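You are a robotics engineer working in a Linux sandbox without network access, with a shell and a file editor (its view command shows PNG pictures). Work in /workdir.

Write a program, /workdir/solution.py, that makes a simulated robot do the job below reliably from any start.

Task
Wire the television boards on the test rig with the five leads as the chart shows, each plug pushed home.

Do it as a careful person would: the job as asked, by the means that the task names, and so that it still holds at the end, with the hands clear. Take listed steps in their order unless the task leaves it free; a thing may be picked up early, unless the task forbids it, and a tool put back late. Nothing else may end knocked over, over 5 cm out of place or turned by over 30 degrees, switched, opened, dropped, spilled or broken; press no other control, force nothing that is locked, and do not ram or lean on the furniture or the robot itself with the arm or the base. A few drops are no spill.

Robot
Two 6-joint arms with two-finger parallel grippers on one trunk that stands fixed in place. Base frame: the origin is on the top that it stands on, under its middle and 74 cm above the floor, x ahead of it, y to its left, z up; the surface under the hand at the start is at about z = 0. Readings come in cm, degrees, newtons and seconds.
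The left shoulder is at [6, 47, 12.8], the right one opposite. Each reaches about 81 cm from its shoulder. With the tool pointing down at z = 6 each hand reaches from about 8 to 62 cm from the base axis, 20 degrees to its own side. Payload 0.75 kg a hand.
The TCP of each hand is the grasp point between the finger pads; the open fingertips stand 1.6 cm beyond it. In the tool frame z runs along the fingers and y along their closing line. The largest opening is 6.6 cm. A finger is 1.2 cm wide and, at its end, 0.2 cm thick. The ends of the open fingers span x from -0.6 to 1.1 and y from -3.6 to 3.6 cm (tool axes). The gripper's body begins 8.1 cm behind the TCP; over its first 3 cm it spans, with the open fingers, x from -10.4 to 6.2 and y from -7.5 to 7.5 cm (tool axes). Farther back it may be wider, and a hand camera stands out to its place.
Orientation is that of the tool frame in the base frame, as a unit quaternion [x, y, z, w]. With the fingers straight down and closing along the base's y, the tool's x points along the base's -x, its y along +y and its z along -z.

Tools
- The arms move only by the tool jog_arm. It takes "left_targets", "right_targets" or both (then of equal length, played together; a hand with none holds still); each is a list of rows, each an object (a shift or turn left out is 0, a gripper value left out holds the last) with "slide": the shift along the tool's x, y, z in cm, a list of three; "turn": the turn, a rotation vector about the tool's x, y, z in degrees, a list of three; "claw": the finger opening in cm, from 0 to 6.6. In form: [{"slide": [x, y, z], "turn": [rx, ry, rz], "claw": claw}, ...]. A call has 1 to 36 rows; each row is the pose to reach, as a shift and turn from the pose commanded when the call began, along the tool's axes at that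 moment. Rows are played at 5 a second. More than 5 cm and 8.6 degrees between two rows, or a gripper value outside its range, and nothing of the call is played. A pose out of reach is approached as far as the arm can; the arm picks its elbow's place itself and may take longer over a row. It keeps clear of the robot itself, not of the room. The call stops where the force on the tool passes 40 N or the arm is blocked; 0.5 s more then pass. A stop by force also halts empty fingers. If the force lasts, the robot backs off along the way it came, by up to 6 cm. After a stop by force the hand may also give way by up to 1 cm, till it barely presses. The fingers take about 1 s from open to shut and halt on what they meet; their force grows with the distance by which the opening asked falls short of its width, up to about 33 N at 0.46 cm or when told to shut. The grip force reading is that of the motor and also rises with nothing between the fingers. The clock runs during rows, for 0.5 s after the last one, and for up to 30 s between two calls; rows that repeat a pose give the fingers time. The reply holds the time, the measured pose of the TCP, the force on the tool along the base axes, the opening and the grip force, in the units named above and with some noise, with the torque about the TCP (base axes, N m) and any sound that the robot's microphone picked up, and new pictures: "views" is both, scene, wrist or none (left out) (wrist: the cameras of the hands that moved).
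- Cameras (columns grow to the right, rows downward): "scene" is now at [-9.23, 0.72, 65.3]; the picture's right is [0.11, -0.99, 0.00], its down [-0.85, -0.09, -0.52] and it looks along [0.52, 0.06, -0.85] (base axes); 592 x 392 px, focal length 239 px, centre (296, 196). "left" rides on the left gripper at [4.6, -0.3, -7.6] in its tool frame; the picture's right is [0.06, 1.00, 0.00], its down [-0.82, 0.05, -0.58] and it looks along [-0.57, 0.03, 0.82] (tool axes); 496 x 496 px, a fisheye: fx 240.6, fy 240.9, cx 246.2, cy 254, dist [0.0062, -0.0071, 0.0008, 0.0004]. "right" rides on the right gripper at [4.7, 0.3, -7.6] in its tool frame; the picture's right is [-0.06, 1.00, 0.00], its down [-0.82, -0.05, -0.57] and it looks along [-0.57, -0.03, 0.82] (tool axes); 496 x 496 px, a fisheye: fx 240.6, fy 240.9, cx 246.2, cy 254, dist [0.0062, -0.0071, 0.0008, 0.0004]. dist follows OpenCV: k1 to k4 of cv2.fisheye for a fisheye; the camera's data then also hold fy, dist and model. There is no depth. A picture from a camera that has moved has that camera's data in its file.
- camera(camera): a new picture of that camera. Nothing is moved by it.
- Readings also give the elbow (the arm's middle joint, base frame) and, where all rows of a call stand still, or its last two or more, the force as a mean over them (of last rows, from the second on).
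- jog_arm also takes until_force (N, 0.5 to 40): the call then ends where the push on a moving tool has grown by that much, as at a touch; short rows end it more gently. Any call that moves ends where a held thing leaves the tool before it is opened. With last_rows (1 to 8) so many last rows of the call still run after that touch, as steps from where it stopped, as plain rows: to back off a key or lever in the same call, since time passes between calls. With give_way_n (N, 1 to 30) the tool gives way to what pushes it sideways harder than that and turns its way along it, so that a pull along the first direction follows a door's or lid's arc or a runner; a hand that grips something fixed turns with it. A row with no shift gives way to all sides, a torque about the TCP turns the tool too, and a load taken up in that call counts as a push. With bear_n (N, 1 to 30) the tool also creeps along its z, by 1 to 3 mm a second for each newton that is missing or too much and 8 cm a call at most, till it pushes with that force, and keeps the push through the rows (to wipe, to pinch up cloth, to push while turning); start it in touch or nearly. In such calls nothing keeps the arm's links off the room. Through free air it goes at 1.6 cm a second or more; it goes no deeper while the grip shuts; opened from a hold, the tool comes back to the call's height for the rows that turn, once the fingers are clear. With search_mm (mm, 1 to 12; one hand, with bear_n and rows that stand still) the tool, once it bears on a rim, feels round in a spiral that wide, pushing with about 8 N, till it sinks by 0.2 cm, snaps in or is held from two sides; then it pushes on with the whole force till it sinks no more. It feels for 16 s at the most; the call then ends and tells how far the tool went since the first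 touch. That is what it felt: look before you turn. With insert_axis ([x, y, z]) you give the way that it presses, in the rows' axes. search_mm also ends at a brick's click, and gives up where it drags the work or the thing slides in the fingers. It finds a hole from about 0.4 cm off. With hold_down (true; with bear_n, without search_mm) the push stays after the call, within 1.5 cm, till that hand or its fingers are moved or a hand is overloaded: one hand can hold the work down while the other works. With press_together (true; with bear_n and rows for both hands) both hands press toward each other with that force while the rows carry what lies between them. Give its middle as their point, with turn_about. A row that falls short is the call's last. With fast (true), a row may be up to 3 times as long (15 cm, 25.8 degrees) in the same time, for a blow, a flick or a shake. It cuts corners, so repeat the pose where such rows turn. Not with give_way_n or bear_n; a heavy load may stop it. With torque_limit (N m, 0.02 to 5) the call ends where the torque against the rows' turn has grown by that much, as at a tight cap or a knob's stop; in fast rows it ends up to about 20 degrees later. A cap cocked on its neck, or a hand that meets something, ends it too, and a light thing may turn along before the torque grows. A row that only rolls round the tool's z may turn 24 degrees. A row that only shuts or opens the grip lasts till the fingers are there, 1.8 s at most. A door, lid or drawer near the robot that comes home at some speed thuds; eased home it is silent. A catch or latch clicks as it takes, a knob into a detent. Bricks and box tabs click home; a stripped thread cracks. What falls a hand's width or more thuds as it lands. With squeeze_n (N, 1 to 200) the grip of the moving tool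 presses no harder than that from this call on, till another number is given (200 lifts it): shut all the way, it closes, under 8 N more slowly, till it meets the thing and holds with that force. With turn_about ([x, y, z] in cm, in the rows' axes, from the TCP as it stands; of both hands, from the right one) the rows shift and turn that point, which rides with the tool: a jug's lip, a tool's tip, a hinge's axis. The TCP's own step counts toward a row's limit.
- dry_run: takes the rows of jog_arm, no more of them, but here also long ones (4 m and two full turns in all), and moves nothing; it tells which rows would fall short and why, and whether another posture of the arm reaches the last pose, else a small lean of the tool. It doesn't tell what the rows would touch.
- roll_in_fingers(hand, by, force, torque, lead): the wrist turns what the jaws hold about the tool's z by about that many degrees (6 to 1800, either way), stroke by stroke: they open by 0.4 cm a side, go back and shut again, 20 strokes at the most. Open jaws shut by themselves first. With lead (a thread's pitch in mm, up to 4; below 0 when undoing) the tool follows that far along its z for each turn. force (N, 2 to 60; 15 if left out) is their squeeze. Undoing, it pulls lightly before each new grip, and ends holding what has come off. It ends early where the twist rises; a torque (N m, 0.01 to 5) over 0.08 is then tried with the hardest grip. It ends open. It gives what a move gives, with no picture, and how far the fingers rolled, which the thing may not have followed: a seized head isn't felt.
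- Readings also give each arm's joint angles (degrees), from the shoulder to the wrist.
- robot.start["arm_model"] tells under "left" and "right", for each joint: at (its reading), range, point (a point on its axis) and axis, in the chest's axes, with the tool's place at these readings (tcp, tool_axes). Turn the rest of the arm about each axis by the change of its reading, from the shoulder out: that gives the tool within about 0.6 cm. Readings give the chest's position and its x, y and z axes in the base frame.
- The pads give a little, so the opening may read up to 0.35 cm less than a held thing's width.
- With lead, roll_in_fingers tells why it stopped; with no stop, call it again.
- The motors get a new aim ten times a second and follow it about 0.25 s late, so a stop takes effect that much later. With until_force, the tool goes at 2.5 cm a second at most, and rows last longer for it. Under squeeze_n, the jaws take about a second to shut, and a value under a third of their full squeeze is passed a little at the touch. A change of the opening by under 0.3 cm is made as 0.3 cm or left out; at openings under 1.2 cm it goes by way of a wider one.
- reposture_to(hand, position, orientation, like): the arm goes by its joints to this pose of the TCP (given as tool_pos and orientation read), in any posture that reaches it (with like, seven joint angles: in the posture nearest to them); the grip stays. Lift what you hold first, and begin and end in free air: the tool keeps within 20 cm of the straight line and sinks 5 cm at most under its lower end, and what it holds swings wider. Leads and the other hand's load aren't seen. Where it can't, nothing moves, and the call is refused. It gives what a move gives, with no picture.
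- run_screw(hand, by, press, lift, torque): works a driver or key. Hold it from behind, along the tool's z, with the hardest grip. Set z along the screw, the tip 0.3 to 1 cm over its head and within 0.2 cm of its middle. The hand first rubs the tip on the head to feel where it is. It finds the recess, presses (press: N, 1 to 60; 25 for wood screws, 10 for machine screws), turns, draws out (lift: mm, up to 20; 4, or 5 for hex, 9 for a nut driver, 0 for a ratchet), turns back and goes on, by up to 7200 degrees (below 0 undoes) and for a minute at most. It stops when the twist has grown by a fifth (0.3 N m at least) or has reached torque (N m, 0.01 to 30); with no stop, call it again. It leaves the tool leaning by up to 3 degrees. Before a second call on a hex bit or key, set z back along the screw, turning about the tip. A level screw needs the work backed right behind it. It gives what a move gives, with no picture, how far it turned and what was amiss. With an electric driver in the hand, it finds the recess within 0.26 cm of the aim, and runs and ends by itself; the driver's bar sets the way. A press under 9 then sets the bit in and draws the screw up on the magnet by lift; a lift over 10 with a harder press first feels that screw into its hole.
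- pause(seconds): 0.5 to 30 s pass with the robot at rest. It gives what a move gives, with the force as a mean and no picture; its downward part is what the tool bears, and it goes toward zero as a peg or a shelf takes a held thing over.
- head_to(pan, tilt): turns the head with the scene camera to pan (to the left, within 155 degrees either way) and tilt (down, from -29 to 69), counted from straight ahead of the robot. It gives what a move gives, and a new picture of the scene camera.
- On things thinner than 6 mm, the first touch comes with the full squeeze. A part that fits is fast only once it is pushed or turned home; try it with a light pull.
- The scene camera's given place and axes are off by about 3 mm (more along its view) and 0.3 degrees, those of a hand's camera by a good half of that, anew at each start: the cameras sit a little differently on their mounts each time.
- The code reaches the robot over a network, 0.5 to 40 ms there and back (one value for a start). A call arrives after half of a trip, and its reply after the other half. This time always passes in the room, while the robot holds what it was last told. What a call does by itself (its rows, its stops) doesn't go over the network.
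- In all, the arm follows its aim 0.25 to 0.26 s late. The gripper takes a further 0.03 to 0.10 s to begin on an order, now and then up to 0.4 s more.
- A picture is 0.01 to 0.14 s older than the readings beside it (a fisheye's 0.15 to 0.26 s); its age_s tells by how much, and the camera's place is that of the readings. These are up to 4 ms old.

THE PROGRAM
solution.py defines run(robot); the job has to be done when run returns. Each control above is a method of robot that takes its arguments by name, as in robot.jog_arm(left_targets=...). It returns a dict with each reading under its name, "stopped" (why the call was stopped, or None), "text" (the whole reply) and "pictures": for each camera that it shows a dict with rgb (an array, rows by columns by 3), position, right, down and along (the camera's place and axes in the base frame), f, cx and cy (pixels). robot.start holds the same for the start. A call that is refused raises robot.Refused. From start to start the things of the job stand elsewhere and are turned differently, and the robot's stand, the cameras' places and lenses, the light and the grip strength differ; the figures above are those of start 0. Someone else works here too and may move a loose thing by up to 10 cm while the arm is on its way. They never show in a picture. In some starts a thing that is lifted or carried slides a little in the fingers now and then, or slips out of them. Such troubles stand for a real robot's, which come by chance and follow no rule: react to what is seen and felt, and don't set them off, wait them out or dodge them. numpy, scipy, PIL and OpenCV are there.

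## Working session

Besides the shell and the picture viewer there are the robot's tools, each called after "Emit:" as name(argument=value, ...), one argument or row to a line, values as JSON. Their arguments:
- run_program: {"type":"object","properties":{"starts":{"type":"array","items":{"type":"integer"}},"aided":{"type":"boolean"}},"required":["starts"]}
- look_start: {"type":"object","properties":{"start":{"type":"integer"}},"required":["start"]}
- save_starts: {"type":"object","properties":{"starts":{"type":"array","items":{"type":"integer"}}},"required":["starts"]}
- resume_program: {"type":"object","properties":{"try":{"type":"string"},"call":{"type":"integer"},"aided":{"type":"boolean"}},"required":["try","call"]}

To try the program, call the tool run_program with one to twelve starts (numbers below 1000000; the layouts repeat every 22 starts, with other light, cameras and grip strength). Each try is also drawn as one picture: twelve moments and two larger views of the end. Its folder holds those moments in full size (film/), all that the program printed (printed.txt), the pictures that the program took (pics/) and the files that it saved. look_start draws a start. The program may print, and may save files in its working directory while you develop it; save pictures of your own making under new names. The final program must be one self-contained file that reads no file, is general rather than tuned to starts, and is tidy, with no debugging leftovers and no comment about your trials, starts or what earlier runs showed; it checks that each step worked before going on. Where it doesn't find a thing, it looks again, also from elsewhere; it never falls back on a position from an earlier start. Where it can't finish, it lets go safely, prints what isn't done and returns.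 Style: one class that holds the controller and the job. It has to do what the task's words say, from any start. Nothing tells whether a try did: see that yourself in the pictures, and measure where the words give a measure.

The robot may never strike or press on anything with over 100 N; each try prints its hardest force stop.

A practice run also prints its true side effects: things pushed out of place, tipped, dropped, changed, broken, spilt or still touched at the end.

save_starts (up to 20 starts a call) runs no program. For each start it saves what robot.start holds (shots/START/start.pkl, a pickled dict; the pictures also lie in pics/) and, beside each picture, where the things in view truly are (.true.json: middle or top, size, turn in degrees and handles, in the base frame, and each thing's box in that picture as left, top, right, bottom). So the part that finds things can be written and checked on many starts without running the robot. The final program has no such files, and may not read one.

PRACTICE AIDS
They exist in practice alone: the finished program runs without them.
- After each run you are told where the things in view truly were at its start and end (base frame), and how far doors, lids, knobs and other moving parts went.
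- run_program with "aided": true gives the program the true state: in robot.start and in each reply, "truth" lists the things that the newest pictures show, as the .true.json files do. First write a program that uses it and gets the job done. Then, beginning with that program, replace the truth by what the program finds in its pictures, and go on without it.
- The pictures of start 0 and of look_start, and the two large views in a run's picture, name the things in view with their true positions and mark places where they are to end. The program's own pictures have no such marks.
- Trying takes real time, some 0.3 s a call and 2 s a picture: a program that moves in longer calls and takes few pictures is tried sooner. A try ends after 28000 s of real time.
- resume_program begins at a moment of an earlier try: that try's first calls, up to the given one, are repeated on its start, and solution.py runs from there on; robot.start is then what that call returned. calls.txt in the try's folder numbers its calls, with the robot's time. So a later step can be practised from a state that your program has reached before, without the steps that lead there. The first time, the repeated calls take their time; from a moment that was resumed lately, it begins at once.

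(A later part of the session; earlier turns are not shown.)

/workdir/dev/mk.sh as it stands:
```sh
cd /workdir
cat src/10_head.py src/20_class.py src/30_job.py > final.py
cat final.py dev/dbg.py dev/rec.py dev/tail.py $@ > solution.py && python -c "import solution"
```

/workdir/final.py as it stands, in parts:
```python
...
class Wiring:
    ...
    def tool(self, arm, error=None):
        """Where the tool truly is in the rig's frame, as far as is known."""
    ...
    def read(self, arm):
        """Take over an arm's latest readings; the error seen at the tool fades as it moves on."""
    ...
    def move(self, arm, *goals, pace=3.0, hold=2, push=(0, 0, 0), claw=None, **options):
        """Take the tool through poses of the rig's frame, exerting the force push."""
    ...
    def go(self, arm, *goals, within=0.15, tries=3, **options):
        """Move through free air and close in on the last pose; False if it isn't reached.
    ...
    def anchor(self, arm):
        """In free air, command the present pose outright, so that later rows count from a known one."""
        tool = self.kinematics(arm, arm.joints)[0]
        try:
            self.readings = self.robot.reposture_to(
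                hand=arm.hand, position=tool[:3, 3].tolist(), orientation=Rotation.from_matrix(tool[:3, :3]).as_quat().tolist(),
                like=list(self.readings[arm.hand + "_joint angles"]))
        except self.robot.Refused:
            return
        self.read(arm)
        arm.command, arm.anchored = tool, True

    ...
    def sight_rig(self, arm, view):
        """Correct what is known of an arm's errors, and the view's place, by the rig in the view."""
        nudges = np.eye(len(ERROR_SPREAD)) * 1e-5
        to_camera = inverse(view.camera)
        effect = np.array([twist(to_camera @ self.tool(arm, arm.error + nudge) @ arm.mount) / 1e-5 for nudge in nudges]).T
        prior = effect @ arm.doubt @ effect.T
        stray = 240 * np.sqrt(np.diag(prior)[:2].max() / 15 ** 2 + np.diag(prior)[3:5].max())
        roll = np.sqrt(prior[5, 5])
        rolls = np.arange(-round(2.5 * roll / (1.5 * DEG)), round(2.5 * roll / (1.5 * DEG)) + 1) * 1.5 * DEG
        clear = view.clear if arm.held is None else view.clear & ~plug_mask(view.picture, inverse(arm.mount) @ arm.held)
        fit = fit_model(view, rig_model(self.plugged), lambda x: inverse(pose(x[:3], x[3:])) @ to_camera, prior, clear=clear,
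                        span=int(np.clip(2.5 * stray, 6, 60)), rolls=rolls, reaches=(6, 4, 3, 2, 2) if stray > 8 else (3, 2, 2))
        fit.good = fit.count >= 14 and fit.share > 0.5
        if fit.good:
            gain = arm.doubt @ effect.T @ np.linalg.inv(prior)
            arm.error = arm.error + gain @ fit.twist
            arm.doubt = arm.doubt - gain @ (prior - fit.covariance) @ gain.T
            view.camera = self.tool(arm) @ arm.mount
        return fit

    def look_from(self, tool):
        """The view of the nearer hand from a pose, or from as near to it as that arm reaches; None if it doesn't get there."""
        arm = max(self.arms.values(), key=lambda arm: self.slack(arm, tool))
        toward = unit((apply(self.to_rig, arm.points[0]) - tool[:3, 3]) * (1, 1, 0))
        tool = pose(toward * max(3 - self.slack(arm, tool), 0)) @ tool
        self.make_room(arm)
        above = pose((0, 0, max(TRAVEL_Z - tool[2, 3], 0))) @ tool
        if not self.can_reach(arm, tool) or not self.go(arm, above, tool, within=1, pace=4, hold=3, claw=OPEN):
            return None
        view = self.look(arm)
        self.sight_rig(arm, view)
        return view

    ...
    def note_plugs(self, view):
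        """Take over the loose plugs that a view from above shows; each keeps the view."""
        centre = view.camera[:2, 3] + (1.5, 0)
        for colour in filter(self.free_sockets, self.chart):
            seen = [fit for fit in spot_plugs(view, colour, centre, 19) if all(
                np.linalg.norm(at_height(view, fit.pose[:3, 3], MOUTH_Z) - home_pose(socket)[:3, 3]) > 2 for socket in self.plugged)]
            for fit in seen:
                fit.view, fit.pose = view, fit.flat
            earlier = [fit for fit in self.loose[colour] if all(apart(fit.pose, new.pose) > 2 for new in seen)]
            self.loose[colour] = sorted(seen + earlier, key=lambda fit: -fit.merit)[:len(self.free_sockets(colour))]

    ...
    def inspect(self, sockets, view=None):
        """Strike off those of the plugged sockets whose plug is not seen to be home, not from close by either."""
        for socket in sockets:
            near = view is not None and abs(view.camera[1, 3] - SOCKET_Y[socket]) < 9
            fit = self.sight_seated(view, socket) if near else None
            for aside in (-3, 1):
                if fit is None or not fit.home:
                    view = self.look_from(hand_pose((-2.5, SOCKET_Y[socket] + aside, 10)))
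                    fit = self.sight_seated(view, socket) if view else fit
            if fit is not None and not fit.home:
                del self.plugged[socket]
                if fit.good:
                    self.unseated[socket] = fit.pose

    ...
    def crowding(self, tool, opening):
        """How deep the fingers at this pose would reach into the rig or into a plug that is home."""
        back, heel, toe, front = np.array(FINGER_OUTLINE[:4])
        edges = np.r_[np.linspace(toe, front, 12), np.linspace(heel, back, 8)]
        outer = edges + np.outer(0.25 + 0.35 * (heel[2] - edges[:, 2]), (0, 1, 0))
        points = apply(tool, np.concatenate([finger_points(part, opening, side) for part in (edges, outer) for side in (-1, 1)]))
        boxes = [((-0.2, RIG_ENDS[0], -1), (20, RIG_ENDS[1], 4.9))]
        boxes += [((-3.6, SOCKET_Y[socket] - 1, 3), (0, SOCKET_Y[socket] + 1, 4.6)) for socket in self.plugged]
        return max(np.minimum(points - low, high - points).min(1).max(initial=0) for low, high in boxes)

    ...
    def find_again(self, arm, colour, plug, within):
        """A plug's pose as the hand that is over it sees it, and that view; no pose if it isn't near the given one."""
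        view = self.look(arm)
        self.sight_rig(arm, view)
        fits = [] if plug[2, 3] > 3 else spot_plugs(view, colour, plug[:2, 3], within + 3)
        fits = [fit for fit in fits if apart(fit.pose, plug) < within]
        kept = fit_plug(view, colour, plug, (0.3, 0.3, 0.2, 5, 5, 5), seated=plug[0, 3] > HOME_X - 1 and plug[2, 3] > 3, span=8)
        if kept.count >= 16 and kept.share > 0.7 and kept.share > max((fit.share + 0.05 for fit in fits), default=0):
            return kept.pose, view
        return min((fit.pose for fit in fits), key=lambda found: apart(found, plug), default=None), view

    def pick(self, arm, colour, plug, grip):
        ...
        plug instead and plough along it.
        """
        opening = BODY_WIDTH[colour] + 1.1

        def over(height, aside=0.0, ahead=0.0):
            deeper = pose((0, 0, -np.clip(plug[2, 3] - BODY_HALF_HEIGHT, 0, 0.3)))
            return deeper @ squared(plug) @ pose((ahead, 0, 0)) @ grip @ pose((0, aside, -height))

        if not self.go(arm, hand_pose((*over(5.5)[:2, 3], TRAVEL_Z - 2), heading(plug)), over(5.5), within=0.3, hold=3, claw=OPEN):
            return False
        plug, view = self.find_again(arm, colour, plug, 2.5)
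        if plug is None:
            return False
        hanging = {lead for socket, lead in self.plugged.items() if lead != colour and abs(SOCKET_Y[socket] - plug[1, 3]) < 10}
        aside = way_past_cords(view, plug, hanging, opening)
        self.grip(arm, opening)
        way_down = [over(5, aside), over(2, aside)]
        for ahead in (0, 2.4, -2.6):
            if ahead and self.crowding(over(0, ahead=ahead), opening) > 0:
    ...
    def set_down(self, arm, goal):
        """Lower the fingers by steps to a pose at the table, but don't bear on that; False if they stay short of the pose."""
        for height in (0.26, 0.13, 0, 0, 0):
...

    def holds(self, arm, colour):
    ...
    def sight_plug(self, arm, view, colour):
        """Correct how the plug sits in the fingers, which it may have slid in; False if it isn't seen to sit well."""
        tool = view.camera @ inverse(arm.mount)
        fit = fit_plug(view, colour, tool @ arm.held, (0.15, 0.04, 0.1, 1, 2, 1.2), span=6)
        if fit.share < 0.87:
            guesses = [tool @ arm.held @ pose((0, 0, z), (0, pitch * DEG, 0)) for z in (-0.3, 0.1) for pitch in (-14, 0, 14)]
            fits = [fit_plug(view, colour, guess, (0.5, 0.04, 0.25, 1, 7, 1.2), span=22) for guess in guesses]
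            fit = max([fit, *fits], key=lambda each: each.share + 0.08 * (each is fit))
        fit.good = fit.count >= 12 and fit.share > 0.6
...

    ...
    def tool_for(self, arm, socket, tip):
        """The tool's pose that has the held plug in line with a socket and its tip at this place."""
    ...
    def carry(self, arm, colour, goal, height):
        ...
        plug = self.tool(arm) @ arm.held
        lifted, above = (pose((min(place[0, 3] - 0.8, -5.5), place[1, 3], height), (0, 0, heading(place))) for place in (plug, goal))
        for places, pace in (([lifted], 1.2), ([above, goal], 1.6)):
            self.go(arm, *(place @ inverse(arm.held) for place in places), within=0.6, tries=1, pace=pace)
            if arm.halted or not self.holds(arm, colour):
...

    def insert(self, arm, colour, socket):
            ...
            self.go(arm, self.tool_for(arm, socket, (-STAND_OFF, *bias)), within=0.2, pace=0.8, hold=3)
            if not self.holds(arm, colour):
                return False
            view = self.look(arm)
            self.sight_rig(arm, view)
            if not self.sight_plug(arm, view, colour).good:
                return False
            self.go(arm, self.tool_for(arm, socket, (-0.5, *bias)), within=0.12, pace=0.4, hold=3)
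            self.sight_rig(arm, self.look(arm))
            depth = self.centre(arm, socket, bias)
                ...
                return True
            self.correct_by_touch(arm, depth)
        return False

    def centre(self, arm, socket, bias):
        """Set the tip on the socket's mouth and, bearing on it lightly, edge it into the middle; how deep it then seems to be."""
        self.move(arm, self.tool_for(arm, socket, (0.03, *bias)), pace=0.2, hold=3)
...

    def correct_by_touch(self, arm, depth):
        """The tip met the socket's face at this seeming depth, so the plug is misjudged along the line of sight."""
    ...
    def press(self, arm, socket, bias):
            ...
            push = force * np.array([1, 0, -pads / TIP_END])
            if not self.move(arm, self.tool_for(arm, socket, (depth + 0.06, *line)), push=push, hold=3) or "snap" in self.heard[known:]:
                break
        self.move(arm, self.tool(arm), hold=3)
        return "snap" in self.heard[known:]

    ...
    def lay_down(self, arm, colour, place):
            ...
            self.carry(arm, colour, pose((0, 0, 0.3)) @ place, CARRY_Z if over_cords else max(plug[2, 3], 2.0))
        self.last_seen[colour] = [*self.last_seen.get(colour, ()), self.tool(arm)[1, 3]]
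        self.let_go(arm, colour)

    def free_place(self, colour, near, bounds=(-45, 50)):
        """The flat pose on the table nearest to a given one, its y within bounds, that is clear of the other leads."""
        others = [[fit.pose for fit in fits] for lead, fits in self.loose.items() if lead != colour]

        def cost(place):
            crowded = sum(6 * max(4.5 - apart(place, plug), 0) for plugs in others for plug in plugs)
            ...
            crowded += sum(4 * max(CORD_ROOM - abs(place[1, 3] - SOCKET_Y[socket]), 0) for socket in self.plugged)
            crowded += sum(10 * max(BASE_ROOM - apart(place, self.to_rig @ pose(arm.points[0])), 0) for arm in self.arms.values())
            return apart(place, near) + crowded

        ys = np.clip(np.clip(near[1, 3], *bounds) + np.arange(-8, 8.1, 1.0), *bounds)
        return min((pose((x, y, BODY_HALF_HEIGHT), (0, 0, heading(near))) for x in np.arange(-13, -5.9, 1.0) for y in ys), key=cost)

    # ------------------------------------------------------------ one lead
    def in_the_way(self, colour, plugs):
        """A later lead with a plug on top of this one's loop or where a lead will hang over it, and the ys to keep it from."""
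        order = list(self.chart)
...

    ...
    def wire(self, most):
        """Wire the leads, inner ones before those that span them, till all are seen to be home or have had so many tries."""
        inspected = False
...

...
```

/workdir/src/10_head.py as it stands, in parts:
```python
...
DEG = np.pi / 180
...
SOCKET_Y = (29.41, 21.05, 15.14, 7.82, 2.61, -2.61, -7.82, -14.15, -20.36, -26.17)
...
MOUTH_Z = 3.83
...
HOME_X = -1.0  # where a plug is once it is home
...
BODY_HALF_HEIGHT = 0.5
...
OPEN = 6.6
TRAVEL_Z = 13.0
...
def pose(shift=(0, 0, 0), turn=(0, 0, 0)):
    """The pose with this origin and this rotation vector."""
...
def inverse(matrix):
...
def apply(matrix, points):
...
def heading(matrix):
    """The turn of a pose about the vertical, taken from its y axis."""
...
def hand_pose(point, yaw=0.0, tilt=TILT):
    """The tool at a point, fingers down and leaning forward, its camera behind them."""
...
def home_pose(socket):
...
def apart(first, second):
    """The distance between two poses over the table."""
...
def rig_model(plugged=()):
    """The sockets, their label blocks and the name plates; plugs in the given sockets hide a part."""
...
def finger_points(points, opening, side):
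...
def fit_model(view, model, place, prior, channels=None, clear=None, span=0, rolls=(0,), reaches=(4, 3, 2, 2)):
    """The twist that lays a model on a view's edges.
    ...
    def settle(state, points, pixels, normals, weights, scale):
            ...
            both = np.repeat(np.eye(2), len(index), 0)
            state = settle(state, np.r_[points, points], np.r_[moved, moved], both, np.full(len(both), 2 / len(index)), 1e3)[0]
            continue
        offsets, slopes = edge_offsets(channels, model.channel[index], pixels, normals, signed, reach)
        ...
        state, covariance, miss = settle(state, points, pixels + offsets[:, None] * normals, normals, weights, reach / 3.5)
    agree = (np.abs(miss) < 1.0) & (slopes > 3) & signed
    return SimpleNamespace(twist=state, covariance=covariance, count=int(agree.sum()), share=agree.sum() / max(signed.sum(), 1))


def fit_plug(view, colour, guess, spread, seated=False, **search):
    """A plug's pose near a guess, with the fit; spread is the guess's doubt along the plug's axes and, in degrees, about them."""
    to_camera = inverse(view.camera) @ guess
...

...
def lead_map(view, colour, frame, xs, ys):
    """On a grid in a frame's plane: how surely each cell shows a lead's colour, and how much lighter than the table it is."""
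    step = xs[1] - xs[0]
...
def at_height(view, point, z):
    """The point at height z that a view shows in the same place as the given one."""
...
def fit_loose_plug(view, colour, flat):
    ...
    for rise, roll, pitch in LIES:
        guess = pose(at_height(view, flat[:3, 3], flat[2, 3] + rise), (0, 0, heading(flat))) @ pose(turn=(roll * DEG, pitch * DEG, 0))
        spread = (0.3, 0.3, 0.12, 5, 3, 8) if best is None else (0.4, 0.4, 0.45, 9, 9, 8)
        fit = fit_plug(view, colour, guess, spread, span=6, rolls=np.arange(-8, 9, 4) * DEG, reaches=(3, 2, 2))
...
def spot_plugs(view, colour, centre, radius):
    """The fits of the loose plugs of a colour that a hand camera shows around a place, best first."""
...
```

```bash
cd /workdir && python - <<'E'
def sub(path, old, new):
    s=open(path).read(); assert s.count(old)==1,(path,old,s.count(old)); open(path,'w').write(s.replace(old,new))
H,C,J='src/10_head.py','src/20_class.py','src/30_job.py'
sub(H,'''            state = settle(state, np.r_[points, points], np.r_[moved, moved], both, np.full(len(both), 2 / len(index)), 1e3)[0]
''','''            weights = np.full(len(both), 2 / len(index))
            state = settle(state, np.r_[points, points], np.r_[moved, moved], both, weights, 1e3)[0]
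''')
sub(H,'''    agree = (np.abs(miss) < 1.0) & (slopes > 3) & signed
    return SimpleNamespace(twist=state, covariance=covariance, count=int(agree.sum()), share=agree.sum() / max(signed.sum(), 1))
''','''    count = np.count_nonzero((np.abs(miss) < 1.0) & (slopes > 3) & signed)
    return SimpleNamespace(twist=state, covariance=covariance, count=count, share=count / max(signed.sum(), 1))
''')
sub(H,'''"""A plug's pose near a guess, with the fit; spread is the guess's doubt along the plug's axes and, in degrees, about them."""''',
'''"""The fit and pose of a plug near a guess; spread is the doubt along the plug's axes and, in degrees, about them."""''')
sub(H,'''"""On a grid in a frame's plane: how surely each cell shows a lead's colour, and how much lighter than the table it is."""''',
'''"""On a grid in a frame's plane: how surely each cell shows a lead's colour, and its lightness against the table."""''')
sub(H,'''        guess = pose(at_height(view, flat[:3, 3], flat[2, 3] + rise), (0, 0, heading(flat))) @ pose(turn=(roll * DEG, pitch * DEG, 0))
''','''        place = at_height(view, flat[:3, 3], flat[2, 3] + rise)
        guess = pose(place, (0, 0, heading(flat))) @ pose(turn=(roll * DEG, pitch * DEG, 0))
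''')
sub(C,'''        try:
            self.readings = self.robot.reposture_to(
                hand=arm.hand, position=tool[:3, 3].tolist(), orientation=Rotation.from_matrix(tool[:3, :3]).as_quat().tolist(),
                like=list(self.readings[arm.hand + "_joint angles"]))
''','''        orientation = Rotation.from_matrix(tool[:3, :3]).as_quat().tolist()
        try:
            self.readings = self.robot.reposture_to(hand=arm.hand, position=tool[:3, 3].tolist(), orientation=orientation,
                                                    like=list(self.readings[arm.hand + "_joint angles"]))
''')
sub(C,'''        fit = fit_model(view, rig_model(self.plugged), lambda x: inverse(pose(x[:3], x[3:])) @ to_camera, prior, clear=clear,
                        span=int(np.clip(2.5 * stray, 6, 60)), rolls=rolls, reaches=(6, 4, 3, 2, 2) if stray > 8 else (3, 2, 2))
''','''        fit = fit_model(view, rig_model(self.plugged), lambda x: inverse(pose(x[:3], x[3:])) @ to_camera, prior,
                        clear=clear, span=int(np.clip(2.5 * stray, 6, 60)), rolls=rolls,
                        reaches=(6, 4, 3, 2, 2) if stray > 8 else (3, 2, 2))
''')
sub(J,'''"""The view of the nearer hand from a pose, or from as near to it as that arm reaches; None if it doesn't get there."""''',
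'''"""The nearer hand's view from a pose, or from as near to it as that arm reaches; None if it doesn't get there."""''')
sub(J,'''        centre = view.camera[:2, 3] + (1.5, 0)
        for colour in filter(self.free_sockets, self.chart):
            seen = [fit for fit in spot_plugs(view, colour, centre, 19) if all(
                np.linalg.norm(at_height(view, fit.pose[:3, 3], MOUTH_Z) - home_pose(socket)[:3, 3]) > 2 for socket in self.plugged)]
''','''        centre = view.camera[:2, 3] + (1.5, 0)
        homes = [home_pose(socket) for socket in self.plugged]
        for colour in filter(self.free_sockets, self.chart):
            seen = [fit for fit in spot_plugs(view, colour, centre, 19)
                    if all(apart(pose(at_height(view, fit.pose[:3, 3], MOUTH_Z)), home) > 2 for home in homes)]
''')
sub(J,'''        points = apply(tool, np.concatenate([finger_points(part, opening, side) for part in (edges, outer) for side in (-1, 1)]))
''','''        points = apply(tool, np.concatenate([finger_points(np.r_[edges, outer], opening, side) for side in (-1, 1)]))
''')
sub(J,'''        kept = fit_plug(view, colour, plug, (0.3, 0.3, 0.2, 5, 5, 5), seated=plug[0, 3] > HOME_X - 1 and plug[2, 3] > 3, span=8)
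''','''        seated = plug[0, 3] > HOME_X - 1 and plug[2, 3] > 3
        kept = fit_plug(view, colour, plug, (0.3, 0.3, 0.2, 5, 5, 5), seated, span=8)
''')
sub(J,'''        if not self.go(arm, hand_pose((*over(5.5)[:2, 3], TRAVEL_Z - 2), heading(plug)), over(5.5), within=0.3, hold=3, claw=OPEN):
''','''        above = hand_pose((*over(5.5)[:2, 3], TRAVEL_Z - 2), heading(plug))
        if not self.go(arm, above, over(5.5), within=0.3, hold=3, claw=OPEN):
''')
sub(J,'''        hanging = {lead for socket, lead in self.plugged.items() if lead != colour and abs(SOCKET_Y[socket] - plug[1, 3]) < 10}
''','''        hanging = {lead for socket, lead in self.plugged.items() if abs(SOCKET_Y[socket] - plug[1, 3]) < 10} - {colour}
''')
sub(J,'''"""Lower the fingers by steps to a pose at the table, but don't bear on that; False if they stay short of the pose."""''',
'''"""Lower the fingers by steps to a pose at the table without bearing on it; False if they stay short of the pose."""''')
sub(J,'''            guesses = [tool @ arm.held @ pose((0, 0, z), (0, pitch * DEG, 0)) for z in (-0.3, 0.1) for pitch in (-14, 0, 14)]
            fits = [fit_plug(view, colour, guess, (0.5, 0.04, 0.25, 1, 7, 1.2), span=22) for guess in guesses]
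''','''            slides = [pose((0, 0, z), (0, pitch * DEG, 0)) for z in (-0.3, 0.1) for pitch in (-14, 0, 14)]
            fits = [fit_plug(view, colour, tool @ arm.held @ slide, (0.5, 0.04, 0.25, 1, 7, 1.2), span=22) for slide in slides]
'''.replace("fits = [fit_plug(view, colour, tool @ arm.held @ slide,","fits = [fit_plug(view, colour, guess @ slide,"))
sub(J,'''        tool = view.camera @ inverse(arm.mount)
        fit = fit_plug(view, colour, tool @ arm.held, (0.15, 0.04, 0.1, 1, 2, 1.2), span=6)
''','''        tool = view.camera @ inverse(arm.mount)
        guess = tool @ arm.held
        fit = fit_plug(view, colour, guess, (0.15, 0.04, 0.1, 1, 2, 1.2), span=6)
''')
sub(J,'''        lifted, above = (pose((min(place[0, 3] - 0.8, -5.5), place[1, 3], height), (0, 0, heading(place))) for place in (plug, goal))
''','''        lifted, above = (pose((min(place[0, 3] - 0.8, -5.5), place[1, 3], height), (0, 0, heading(place)))
                         for place in (plug, goal))
''')
sub(J,'''"""Set the tip on the socket's mouth and, bearing on it lightly, edge it into the middle; how deep it then seems to be."""''',
'''"""Set the tip on a socket's mouth and edge it into the middle under a light push; how deep it then seems to be."""''')
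sub(J,'''            if not self.move(arm, self.tool_for(arm, socket, (depth + 0.06, *line)), push=push, hold=3) or "snap" in self.heard[known:]:
                break
''','''            self.move(arm, self.tool_for(arm, socket, (depth + 0.06, *line)), push=push, hold=3)
            if arm.halted or "snap" in self.heard[known:]:
                break
''')
sub(J,'''        others = [[fit.pose for fit in fits] for lead, fits in self.loose.items() if lead != colour]
''','''        others = [[fit.pose for fit in fits] for lead, fits in self.loose.items() if lead != colour]
        bases = [self.to_rig @ pose(arm.points[0]) for arm in self.arms.values()]
''')
sub(J,'''apart(place, self.to_rig @ pose(arm.points[0])), 0) for arm in self.arms.values())''','''apart(place, base), 0) for base in bases)''')
sub(J,'''        ys = np.clip(np.clip(near[1, 3], *bounds) + np.arange(-8, 8.1, 1.0), *bounds)
        return min((pose((x, y, BODY_HALF_HEIGHT), (0, 0, heading(near))) for x in np.arange(-13, -5.9, 1.0) for y in ys), key=cost)
''','''        xs, ys = np.arange(-13, -5), np.clip(np.clip(near[1, 3], *bounds) + np.arange(-8, 9), *bounds)
        return min((pose((x, y, BODY_HALF_HEIGHT), (0, 0, heading(near))) for x in xs for y in ys), key=cost)
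''')
sub(J,'''"""A later lead with a plug on top of this one's loop or where a lead will hang over it, and the ys to keep it from."""''',
'''"""A later lead with a plug on this one's loop or where a lead will hang over it, and the ys to keep it from."""''')
sub(J,'''"""Wire the leads, inner ones before those that span them, till all are seen to be home or have had so many tries."""''',
'''"""Wire the leads, inner ones before those that span them, till all are seen home or have had so many tries."""''')
E
sh dev/mk.sh; awk 'length>124 {print NR": "length": "$0}' final.py; diff dev/final_019.py final.py | grep -c '^>' ; cp final.py solution.py; cp final.py dev/final_019.py; sed -n '/def sight_plug/,/def tip/p' final.py
```

```text
41
    def sight_plug(self, arm, view, colour):
        """Correct how the plug sits in the fingers, which it may have slid in; False if it isn't seen to sit well."""
        tool = view.camera @ inverse(arm.mount)
        guess = tool @ arm.held
        fit = fit_plug(view, colour, guess, (0.15, 0.04, 0.1, 1, 2, 1.2), span=6)
        if fit.share < 0.87:
            slides = [pose((0, 0, z), (0, pitch * DEG, 0)) for z in (-0.3, 0.1) for pitch in (-14, 0, 14)]
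            fits = [fit_plug(view, colour, guess @ slide, (0.5, 0.04, 0.25, 1, 7, 1.2), span=22) for slide in slides]
            fit = max([fit, *fits], key=lambda each: each.share + 0.08 * (each is fit))
        fit.good = fit.count >= 12 and fit.share > 0.6
        if fit.good:
            arm.held = inverse(tool) @ fit.pose
            heel, toe = apply(inverse(arm.held), (FINGER_HEEL, FINGER_TOE))
            fit.good = -0.2 < toe[0] < 0.85 and heel[2] < 0.05 and -5 * DEG < np.arcsin(arm.held[2, 0]) < 40 * DEG
        return fit

    def tip(self, arm, socket):
```

```bash
cd /workdir && sed -i 's/"""Correct how the plug sits in the fingers, which it may have slid in; False if it isn.t seen to sit well."""/"""Correct how the plug sits in the fingers, which it may have slid in; the fit is good if it sits well."""/' src/30_job.py && sh dev/mk.sh && cp final.py solution.py && cp final.py dev/final_019.py && grep -n 'fit is good if' solution.py && python -c "import solution"
```

```text
1056:        """Correct how the plug sits in the fingers, which it may have slid in; the fit is good if it sits well."""
```

Emit:
run_program(
  starts=[20,21,1002,2005,3008,4011],
)

```text
start 20: the program ran to its end; ended at 625 s after 467 calls; force stops 0; side effects: none; picture: runs/019_start20/film.png
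truly, at the start (base frame, cm): red lead middle [7.4, 29.5, 0.3]; red plug middle [15.2, 33.8, 0.5], turned -83.0 degrees; red plug middle [15.9, 27.2, 0.5], turned -82.0 degrees; black lead middle [16.2, 28.7, 0.3]; black plug middle [23.7, 33.6, 0.5], turned -99.0 degrees; black plug middle [22.7, 27.2, 0.5], turned -99.0 degrees; blue lead middle [18.3, -5.8, 0.3]; blue plug middle [26.2, -1.8, 0.5], turned -85.0 degrees; blue plug middle [26.8, -8.3, 0.5], turned -85.0 degrees; yellow lead middle [16.0, -17.3, 0.3]; yellow plug middle [26.7, -16.7, 0.5], turned -119.0 degrees; yellow plug middle [21.1, -26.8, 0.5], turned -119.0 degrees; green lead middle [13.0, 11.3, 0.2]; green plug middle [24.9, 17.3, 0.5], turned -105.0 degrees; green plug middle [20.2, 0.0, 0.5], turned -105.0 degrees; wiring chart middle [54.4, 5.9, 11.5], turned -90.0 degrees
truly, at the end (base frame, cm): red lead middle [22.9, 29.9, 3.0]; red plug middle [31.0, 34.0, 4.0], turned -90.0 degrees; red plug middle [31.0, 25.7, 4.0], turned -90.0 degrees; black lead middle [24.1, 13.8, 2.9]; black plug middle [31.0, 19.8, 4.0], turned -90.0 degrees; black plug middle [31.0, 12.5, 4.0], turned -90.0 degrees; blue lead middle [22.8, -6.3, 2.7]; blue plug middle [30.9, -3.1, 4.0], turned -90.0 degrees; blue plug middle [30.9, -9.4, 4.0], turned -90.0 degrees; yellow lead middle [22.5, -6.8, 2.9]; yellow plug middle [30.9, 2.1, 4.0], turned -90.0 degrees; yellow plug middle [30.9, -15.6, 4.0], turned -90.0 degrees; green lead middle [23.1, -7.1, 3.2]; green plug middle [30.9, 7.3, 4.0], turned -90.0 degrees; green plug middle [30.9, -21.4, 4.0], turned -91.0 degrees
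All five leads are plugged home.

start 21: the program ran to its end; ended at 630 s after 474 calls; force stops 0; side effects: none; picture: runs/019_start21/film.png
truly, at the start (base frame, cm): red lead middle [16.4, 28.5, 0.4]; red plug middle [25.2, 29.5, 0.5], turned -105.0 degrees; red plug middle [23.5, 23.2, 0.5], turned -105.0 degrees; black lead middle [22.2, 22.1, 0.8]; black plug middle [28.3, 25.7, 0.5], turned -69.0 degrees; black plug middle [30.6, 19.6, 0.5], turned -69.0 degrees; blue lead middle [15.9, -2.3, 0.3]; blue plug middle [24.7, -1.3, 0.5], turned -105.0 degrees; blue plug middle [23.1, -7.6, 0.5], turned -105.0 degrees; yellow lead middle [12.4, -22.3, 0.3]; yellow plug middle [23.1, -21.4, 0.5], turned -118.0 degrees; yellow plug middle [17.7, -31.6, 0.5], turned -118.0 degrees; green lead middle [21.8, 8.2, 0.5]; green plug middle [33.6, 15.2, 0.5], turned -102.0 degrees; green plug middle [30.0, -2.4, 0.5], turned -102.0 degrees; wiring chart middle [60.7, 1.2, 11.5], turned -88.0 degrees
truly, at the end (base frame, cm): red lead middle [27.9, 24.9, 3.0]; red plug middle [36.0, 29.0, 4.0], turned -90.0 degrees; red plug middle [36.0, 20.7, 4.0], turned -90.0 degrees; black lead middle [29.0, 13.3, 3.7]; black plug middle [36.0, 14.8, 4.0], turned -90.0 degrees; black plug middle [36.0, 7.5, 4.0], turned -90.0 degrees; blue lead middle [27.9, -11.3, 2.5]; blue plug middle [35.9, -8.1, 4.0], turned -90.0 degrees; blue plug middle [35.9, -14.4, 4.0], turned -90.0 degrees; yellow lead middle [27.6, -11.8, 2.6]; yellow plug middle [35.9, -2.9, 4.0], turned -90.0 degrees; yellow plug middle [35.9, -20.6, 3.9], turned -90.0 degrees; green lead middle [27.9, -12.3, 3.2]; green plug middle [35.9, 2.3, 4.0], turned -90.0 degrees; green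 plug middle [35.9, -26.4, 3.9], turned -91.0 degrees
All five leads are plugged home.

start 1002: the program ran to its end; ended at 732 s after 561 calls; force stops 0; side effects: none; picture: runs/019_start1002/film.png
truly, at the start (base frame, cm): red lead middle [10.7, 23.6, 0.3]; red plug middle [17.6, 29.1, 0.5], turned -73.0 degrees; red plug middle [19.5, 22.9, 0.5], turned -73.0 degrees; black lead middle [17.2, 24.3, 0.4]; black plug middle [25.6, 27.6, 0.5], turned -95.0 degrees; black plug middle [25.0, 21.1, 0.5], turned -95.0 degrees; blue lead middle [19.2, -15.1, 0.3]; blue plug middle [27.2, -12.2, 0.5], turned -92.0 degrees; blue plug middle [27.7, -18.2, 0.5], turned -92.0 degrees; yellow lead middle [14.5, -26.0, 0.3]; yellow plug middle [24.7, -22.9, 0.5], turned -106.0 degrees; yellow plug middle [21.7, -34.0, 0.5], turned -106.0 degrees; green lead middle [13.8, -1.5, 0.2]; green plug middle [18.5, 10.8, 0.5], turned -63.0 degrees; green plug middle [26.5, -4.7, 0.5], turned -62.0 degrees; wiring chart middle [55.3, 5.3, 11.5], turned -92.0 degrees
truly, at the end (base frame, cm): red lead middle [23.0, 24.1, 2.4]; red plug middle [30.9, 29.0, 3.9], turned -90.0 degrees; red plug middle [30.9, 20.7, 3.9], turned -90.0 degrees; black lead middle [24.5, 14.4, 3.3]; black plug middle [30.9, 14.8, 3.9], turned -90.0 degrees; black plug middle [30.9, 7.5, 4.0], turned -90.0 degrees; blue lead middle [22.9, -11.2, 2.6]; blue plug middle [30.9, -8.1, 4.0], turned -90.0 degrees; blue plug middle [30.9, -14.4, 4.0], turned -90.0 degrees; yellow lead middle [22.6, -11.7, 2.6]; yellow plug middle [30.9, -3.0, 4.0], turned -90.0 degrees; yellow plug middle [30.9, -20.6, 3.9], turned -92.0 degrees; green lead middle [23.1, -12.1, 3.1]; green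 plug middle [30.9, 2.3, 4.0], turned -90.0 degrees; green plug middle [30.9, -26.4, 4.0], turned -90.0 degrees
All five leads are plugged home.

start 2005: the program ran to its end; ended at 627 s after 484 calls; force stops 0; side effects: none; picture: runs/019_start2005/film.png
truly, at the start (base frame, cm): red lead middle [9.7, 26.6, 0.3]; red plug middle [18.3, 29.2, 0.5], turned -95.0 degrees; red plug middle [17.6, 22.6, 0.5], turned -95.0 degrees; black lead middle [19.2, 21.5, 0.3]; black plug middle [26.8, 26.1, 0.5], turned -80.0 degrees; black plug middle [27.9, 19.7, 0.5], turned -80.0 degrees; blue lead middle [13.7, -13.9, 0.3]; blue plug middle [21.0, -8.9, 0.5], turned -76.0 degrees; blue plug middle [22.4, -14.9, 0.5], turned -75.0 degrees; yellow lead middle [10.5, -22.9, 0.4]; yellow plug middle [20.3, -21.8, 0.5], turned -119.0 degrees; yellow plug middle [16.8, -32.3, 0.5], turned -120.0 degrees; green lead middle [14.2, 3.6, 0.2]; green plug middle [23.2, 13.4, 0.5], turned -85.0 degrees; green plug middle [24.8, -4.5, 0.5], turned -85.0 degrees; wiring chart middle [55.7, 0.9, 11.5], turned -90.0 degrees
truly, at the end (base frame, cm): red lead middle [22.9, 24.9, 2.8]; red plug middle [30.9, 29.0, 3.9], turned -90.0 degrees; red plug middle [31.0, 20.7, 4.0], turned -90.0 degrees; black lead middle [22.8, 11.2, 3.0]; black plug middle [30.9, 14.8, 4.0], turned -90.0 degrees; black plug middle [31.0, 7.5, 4.0], turned -90.0 degrees; blue lead middle [22.9, -11.3, 2.5]; blue plug middle [30.9, -8.1, 4.0], turned -90.0 degrees; blue plug middle [30.9, -14.4, 4.0], turned -90.0 degrees; yellow lead middle [22.6, -11.8, 2.6]; yellow plug middle [31.0, -2.9, 4.0], turned -90.0 degrees; yellow plug middle [30.9, -20.6, 3.9], turned -90.0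 degrees; green lead middle [23.1, -12.1, 3.1]; green plug middle [30.9, 2.3, 4.0], turned -90.0 degrees; green plug middle [30.9, -26.4, 4.0], turned -91.0 degrees
All five leads are plugged home.

start 3008: the program ran to its end; ended at 625 s after 470 calls; force stops 0; side effects: none; picture: runs/019_start3008/film.png
truly, at the start (base frame, cm): red lead middle [22.8, 33.4, 0.3]; red plug middle [31.4, 31.5, 0.5], turned -124.0 degrees; red plug middle [27.8, 26.1, 0.5], turned -124.0 degrees; black lead middle [19.1, 13.8, 0.3]; black plug middle [25.9, 19.4, 0.5], turned -72.0 degrees; black plug middle [28.0, 13.3, 0.5], turned -72.0 degrees; blue lead middle [24.6, -17.9, 0.3]; blue plug middle [32.8, -14.7, 0.5], turned -90.0 degrees; blue plug middle [32.8, -21.2, 0.5], turned -90.0 degrees; yellow lead middle [20.1, -27.9, 0.3]; yellow plug middle [25.1, -18.2, 0.5], turned -59.0 degrees; yellow plug middle [30.6, -28.5, 0.5], turned -59.0 degrees; green lead middle [20.2, 0.5, 0.2]; green plug middle [32.3, 6.3, 0.5], turned -107.0 degrees; green plug middle [27.1, -11.0, 0.5], turned -107.0 degrees; wiring chart middle [60.7, -2.0, 11.5], turned -89.0 degrees
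truly, at the end (base frame, cm): red lead middle [27.9, 19.9, 2.6]; red plug middle [35.9, 24.0, 3.9], turned -90.0 degrees; red plug middle [35.9, 15.7, 4.0], turned -90.0 degrees; black lead middle [27.8, 6.2, 3.0]; black plug middle [35.9, 9.8, 4.0], turned -90.0 degrees; black plug middle [35.9, 2.5, 4.0], turned -90.0 degrees; blue lead middle [27.8, -16.3, 2.8]; blue plug middle [35.9, -13.1, 4.0], turned -90.0 degrees; blue plug middle [35.9, -19.4, 4.0], turned -90.0 degrees; yellow lead middle [27.5, -16.8, 2.9]; yellow plug middle [35.9, -7.9, 4.0], turned -90.0 degrees; yellow plug middle [35.9, -25.6, 4.0], turned -90.0 degrees; green lead middle [28.0, -17.1, 3.3]; green plug middle [35.9, -2.7, 4.0], turned -90.0 degrees; green plug middle [35.9, -31.4, 4.0], turned -91.0 degrees
All five leads are plugged home.

start 4011: the program ran to its end; ended at 658 s after 502 calls; force stops 0; side effects: none; picture: runs/019_start4011/film.png
truly, at the start (base frame, cm): red lead middle [27.3, 35.8, 0.3]; red plug middle [36.0, 34.2, 0.5], turned -121.0 degrees; red plug middle [32.6, 28.7, 0.5], turned -121.0 degrees; black lead middle [22.7, 18.7, 0.3]; black plug middle [30.6, 22.8, 0.5], turned -84.0 degrees; black plug middle [31.2, 16.3, 0.5], turned -84.0 degrees; blue lead middle [20.5, -13.9, 0.4]; blue plug middle [25.9, -6.9, 0.5], turned -60.0 degrees; blue plug middle [29.3, -12.6, 0.5], turned -60.0 degrees; yellow lead middle [17.2, -28.1, 0.3]; yellow plug middle [22.6, -18.8, 0.5], turned -63.0 degrees; yellow plug middle [27.8, -29.0, 0.5], turned -63.0 degrees; green lead middle [20.0, -1.2, 0.2]; green plug middle [26.0, 10.8, 0.5], turned -69.0 degrees; green plug middle [32.5, -6.0, 0.5], turned -69.0 degrees; wiring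 chart middle [59.9, -16.4, 11.5], turned -92.0 degrees
truly, at the end (base frame, cm): red lead middle [27.9, 19.9, 2.9]; red plug middle [36.0, 24.0, 4.0], turned -90.0 degrees; red plug middle [35.9, 15.7, 4.0], turned -90.0 degrees; black lead middle [27.8, 6.2, 2.9]; black plug middle [36.0, 9.8, 4.0], turned -90.0 degrees; black plug middle [36.0, 2.5, 4.0], turned -90.0 degrees; blue lead middle [27.9, -16.3, 2.6]; blue plug middle [35.9, -13.1, 4.0], turned -90.0 degrees; blue plug middle [35.9, -19.4, 4.0], turned -90.0 degrees; yellow lead middle [27.6, -16.8, 2.7]; yellow plug middle [35.9, -8.0, 4.0], turned -89.0 degrees; yellow plug middle [35.9, -25.6, 4.0], turned -90.0 degrees; green lead middle [28.1, -17.1, 3.1]; green plug middle [35.9, -2.7, 4.0], turned -90.0 degrees; green plug middle [35.9, -31.4, 4.0], turned -90.0 degrees; wiring chart middle [59.9, -16.4, 11.5], turned -92.0 degrees
All five leads are plugged home.
```

```bash
cd /workdir && ls runs/019_start20 runs/019_start20/film; ls runs/019_start20/pics | tail -8; head -5 runs/019_start20/calls.txt; tail -5 runs/019_start20/calls.txt
```

```text
runs/019_start20:
calls.txt
film
film.png
pics
printed.txt
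solution.py

runs/019_start20/film:
00_0s.png
01_22s.png
02_58s.png
03_81s.png
04_118s.png
05_146s.png
06_205s.png
07_255s.png
08_353s.png
09_438s.png
10_569s.png
11_625s.png
497_left.json
497_left.png
502_left.json
502_left.png
508_right.json
508_right.png
513_right.json
513_right.png
1 0.8 s reposture_to
2 2.7 s jog_arm
3 2.7 s camera
4 3.5 s reposture_to
5 6.9 s jog_arm
463 620.5 s jog_arm
464 620.5 s camera
465 621.3 s jog_arm
466 622.6 s jog_arm
467 624.8 s jog_arm
```

View /workdir/runs/019_start21/film.png

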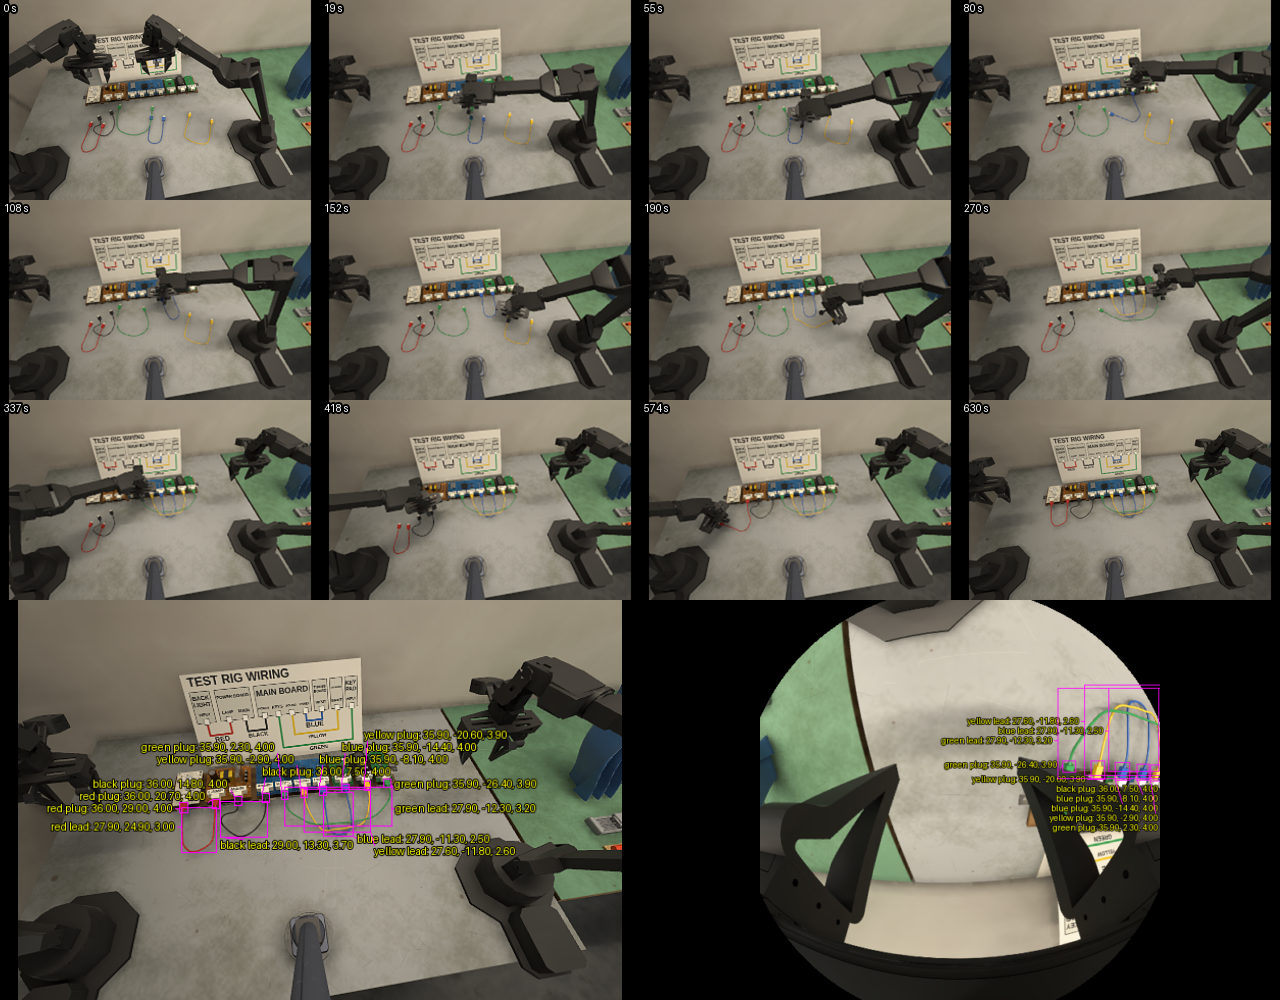

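```bash
cd /workdir && cat > dev/ends.py <<'E'
import sys,glob,cv2,numpy as np
rows=[]
for d in sys.argv[1:]:
    fs=sorted(glob.glob(f'runs/{d}/pics/*_left.png')+glob.glob(f'runs/{d}/pics/*_right.png'))[-5:]
    ims=[]
    for f in fs:
        im=cv2.imread(f)[::-1,::-1][150:460,93:403].copy()
        cv2.putText(im,d[4:]+' '+f.split('/')[-1][:-4],(4,14),0,0.45,(0,255,255),1,cv2.LINE_AA); ims.append(im)
    rows.append(np.hstack(ims))
cv2.imwrite('dev/v/a.png',np.vstack(rows))
E
python dev/ends.py 019_start20 019_start21 019_start1002
```

```text
(no output)
```

View /workdir/dev/v/a.png

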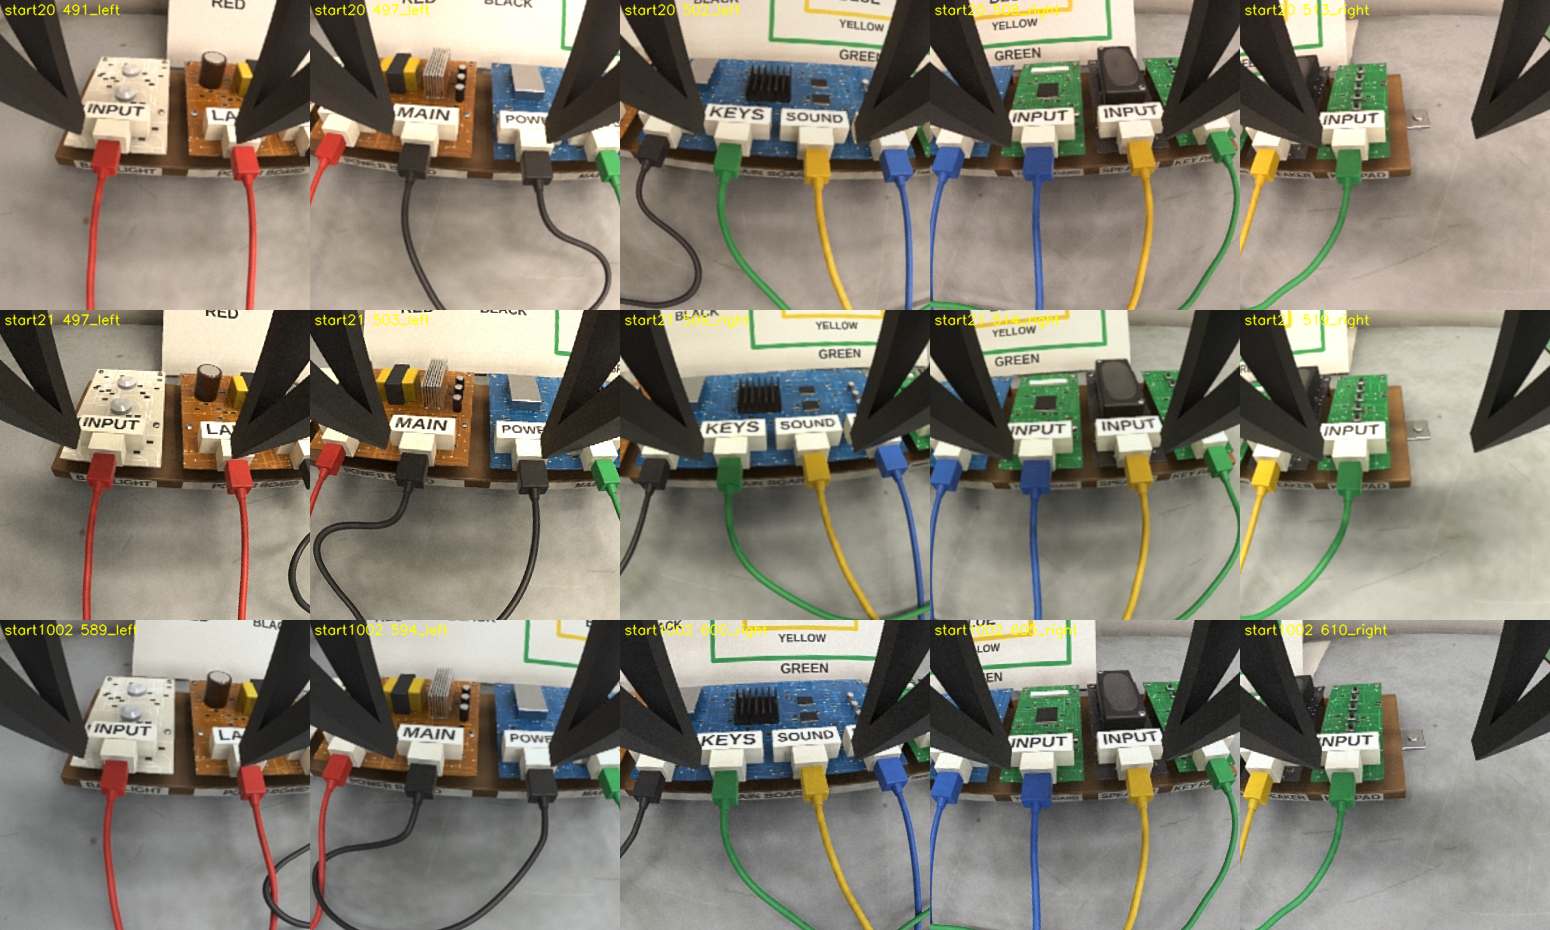

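```bash
cd /workdir && python - <<'E'
def sub(path, old, new):
    s=open(path).read(); assert s.count(old)==1,(path,old,s.count(old)); open(path,'w').write(s.replace(old,new))
J='src/30_job.py'
sub(J,'''                del self.plugged[socket]
''','''                colour = self.plugged.pop(socket)
                print(f"The {colour} plug is not home in socket {socket + 1}.")
''')
sub(J,'''            if not self.sight_plug(arm, view, colour).good:
                return False
''','''            if not self.sight_plug(arm, view, colour).good:
                print(f"The {colour} plug does not sit well in the fingers.")
                return False
''')
sub(J,'''            self.correct_by_touch(arm, depth)
        return False
''','''            print(f"The {colour} plug did not snap into socket {socket + 1}.")
            self.correct_by_touch(arm, depth)
        return False
''')
sub(J,'''        self.last_seen[colour] = [*self.last_seen.get(colour, ()), self.tool(arm)[1, 3]]
''','''        if not self.holds(arm, colour):
            print(f"The {colour} plug has slipped out of the fingers.")
        self.last_seen[colour] = [*self.last_seen.get(colour, ()), self.tool(arm)[1, 3]]
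''')
E
sh dev/mk.sh && cp final.py solution.py && cp final.py dev/final_020.py && diff dev/final_019.py solution.py; python -c "import solution"; python -c "print([22*k+l for k,l in zip(range(300,3000,137),(0,1,2,4,5,6,8,9,10,11,13,14,15,17,18,19))])"
```

```text
955c955,956
<                 del self.plugged[socket]
---
>                 colour = self.plugged.pop(socket)
>                 print(f"The {colour} plug is not home in socket {socket + 1}.")
1098a1100
>                 print(f"The {colour} plug does not sit well in the fingers.")
1104a1107
>             print(f"The {colour} plug did not snap into socket {socket + 1}.")
1153a1157,1158
>         if not self.holds(arm, colour):
>             print(f"The {colour} plug has slipped out of the fingers.")
[6600, 9615, 12630, 15646, 18661, 21676, 24692, 27707, 30722, 33737, 36753, 39768, 42783, 45799, 48814, 51829]
```

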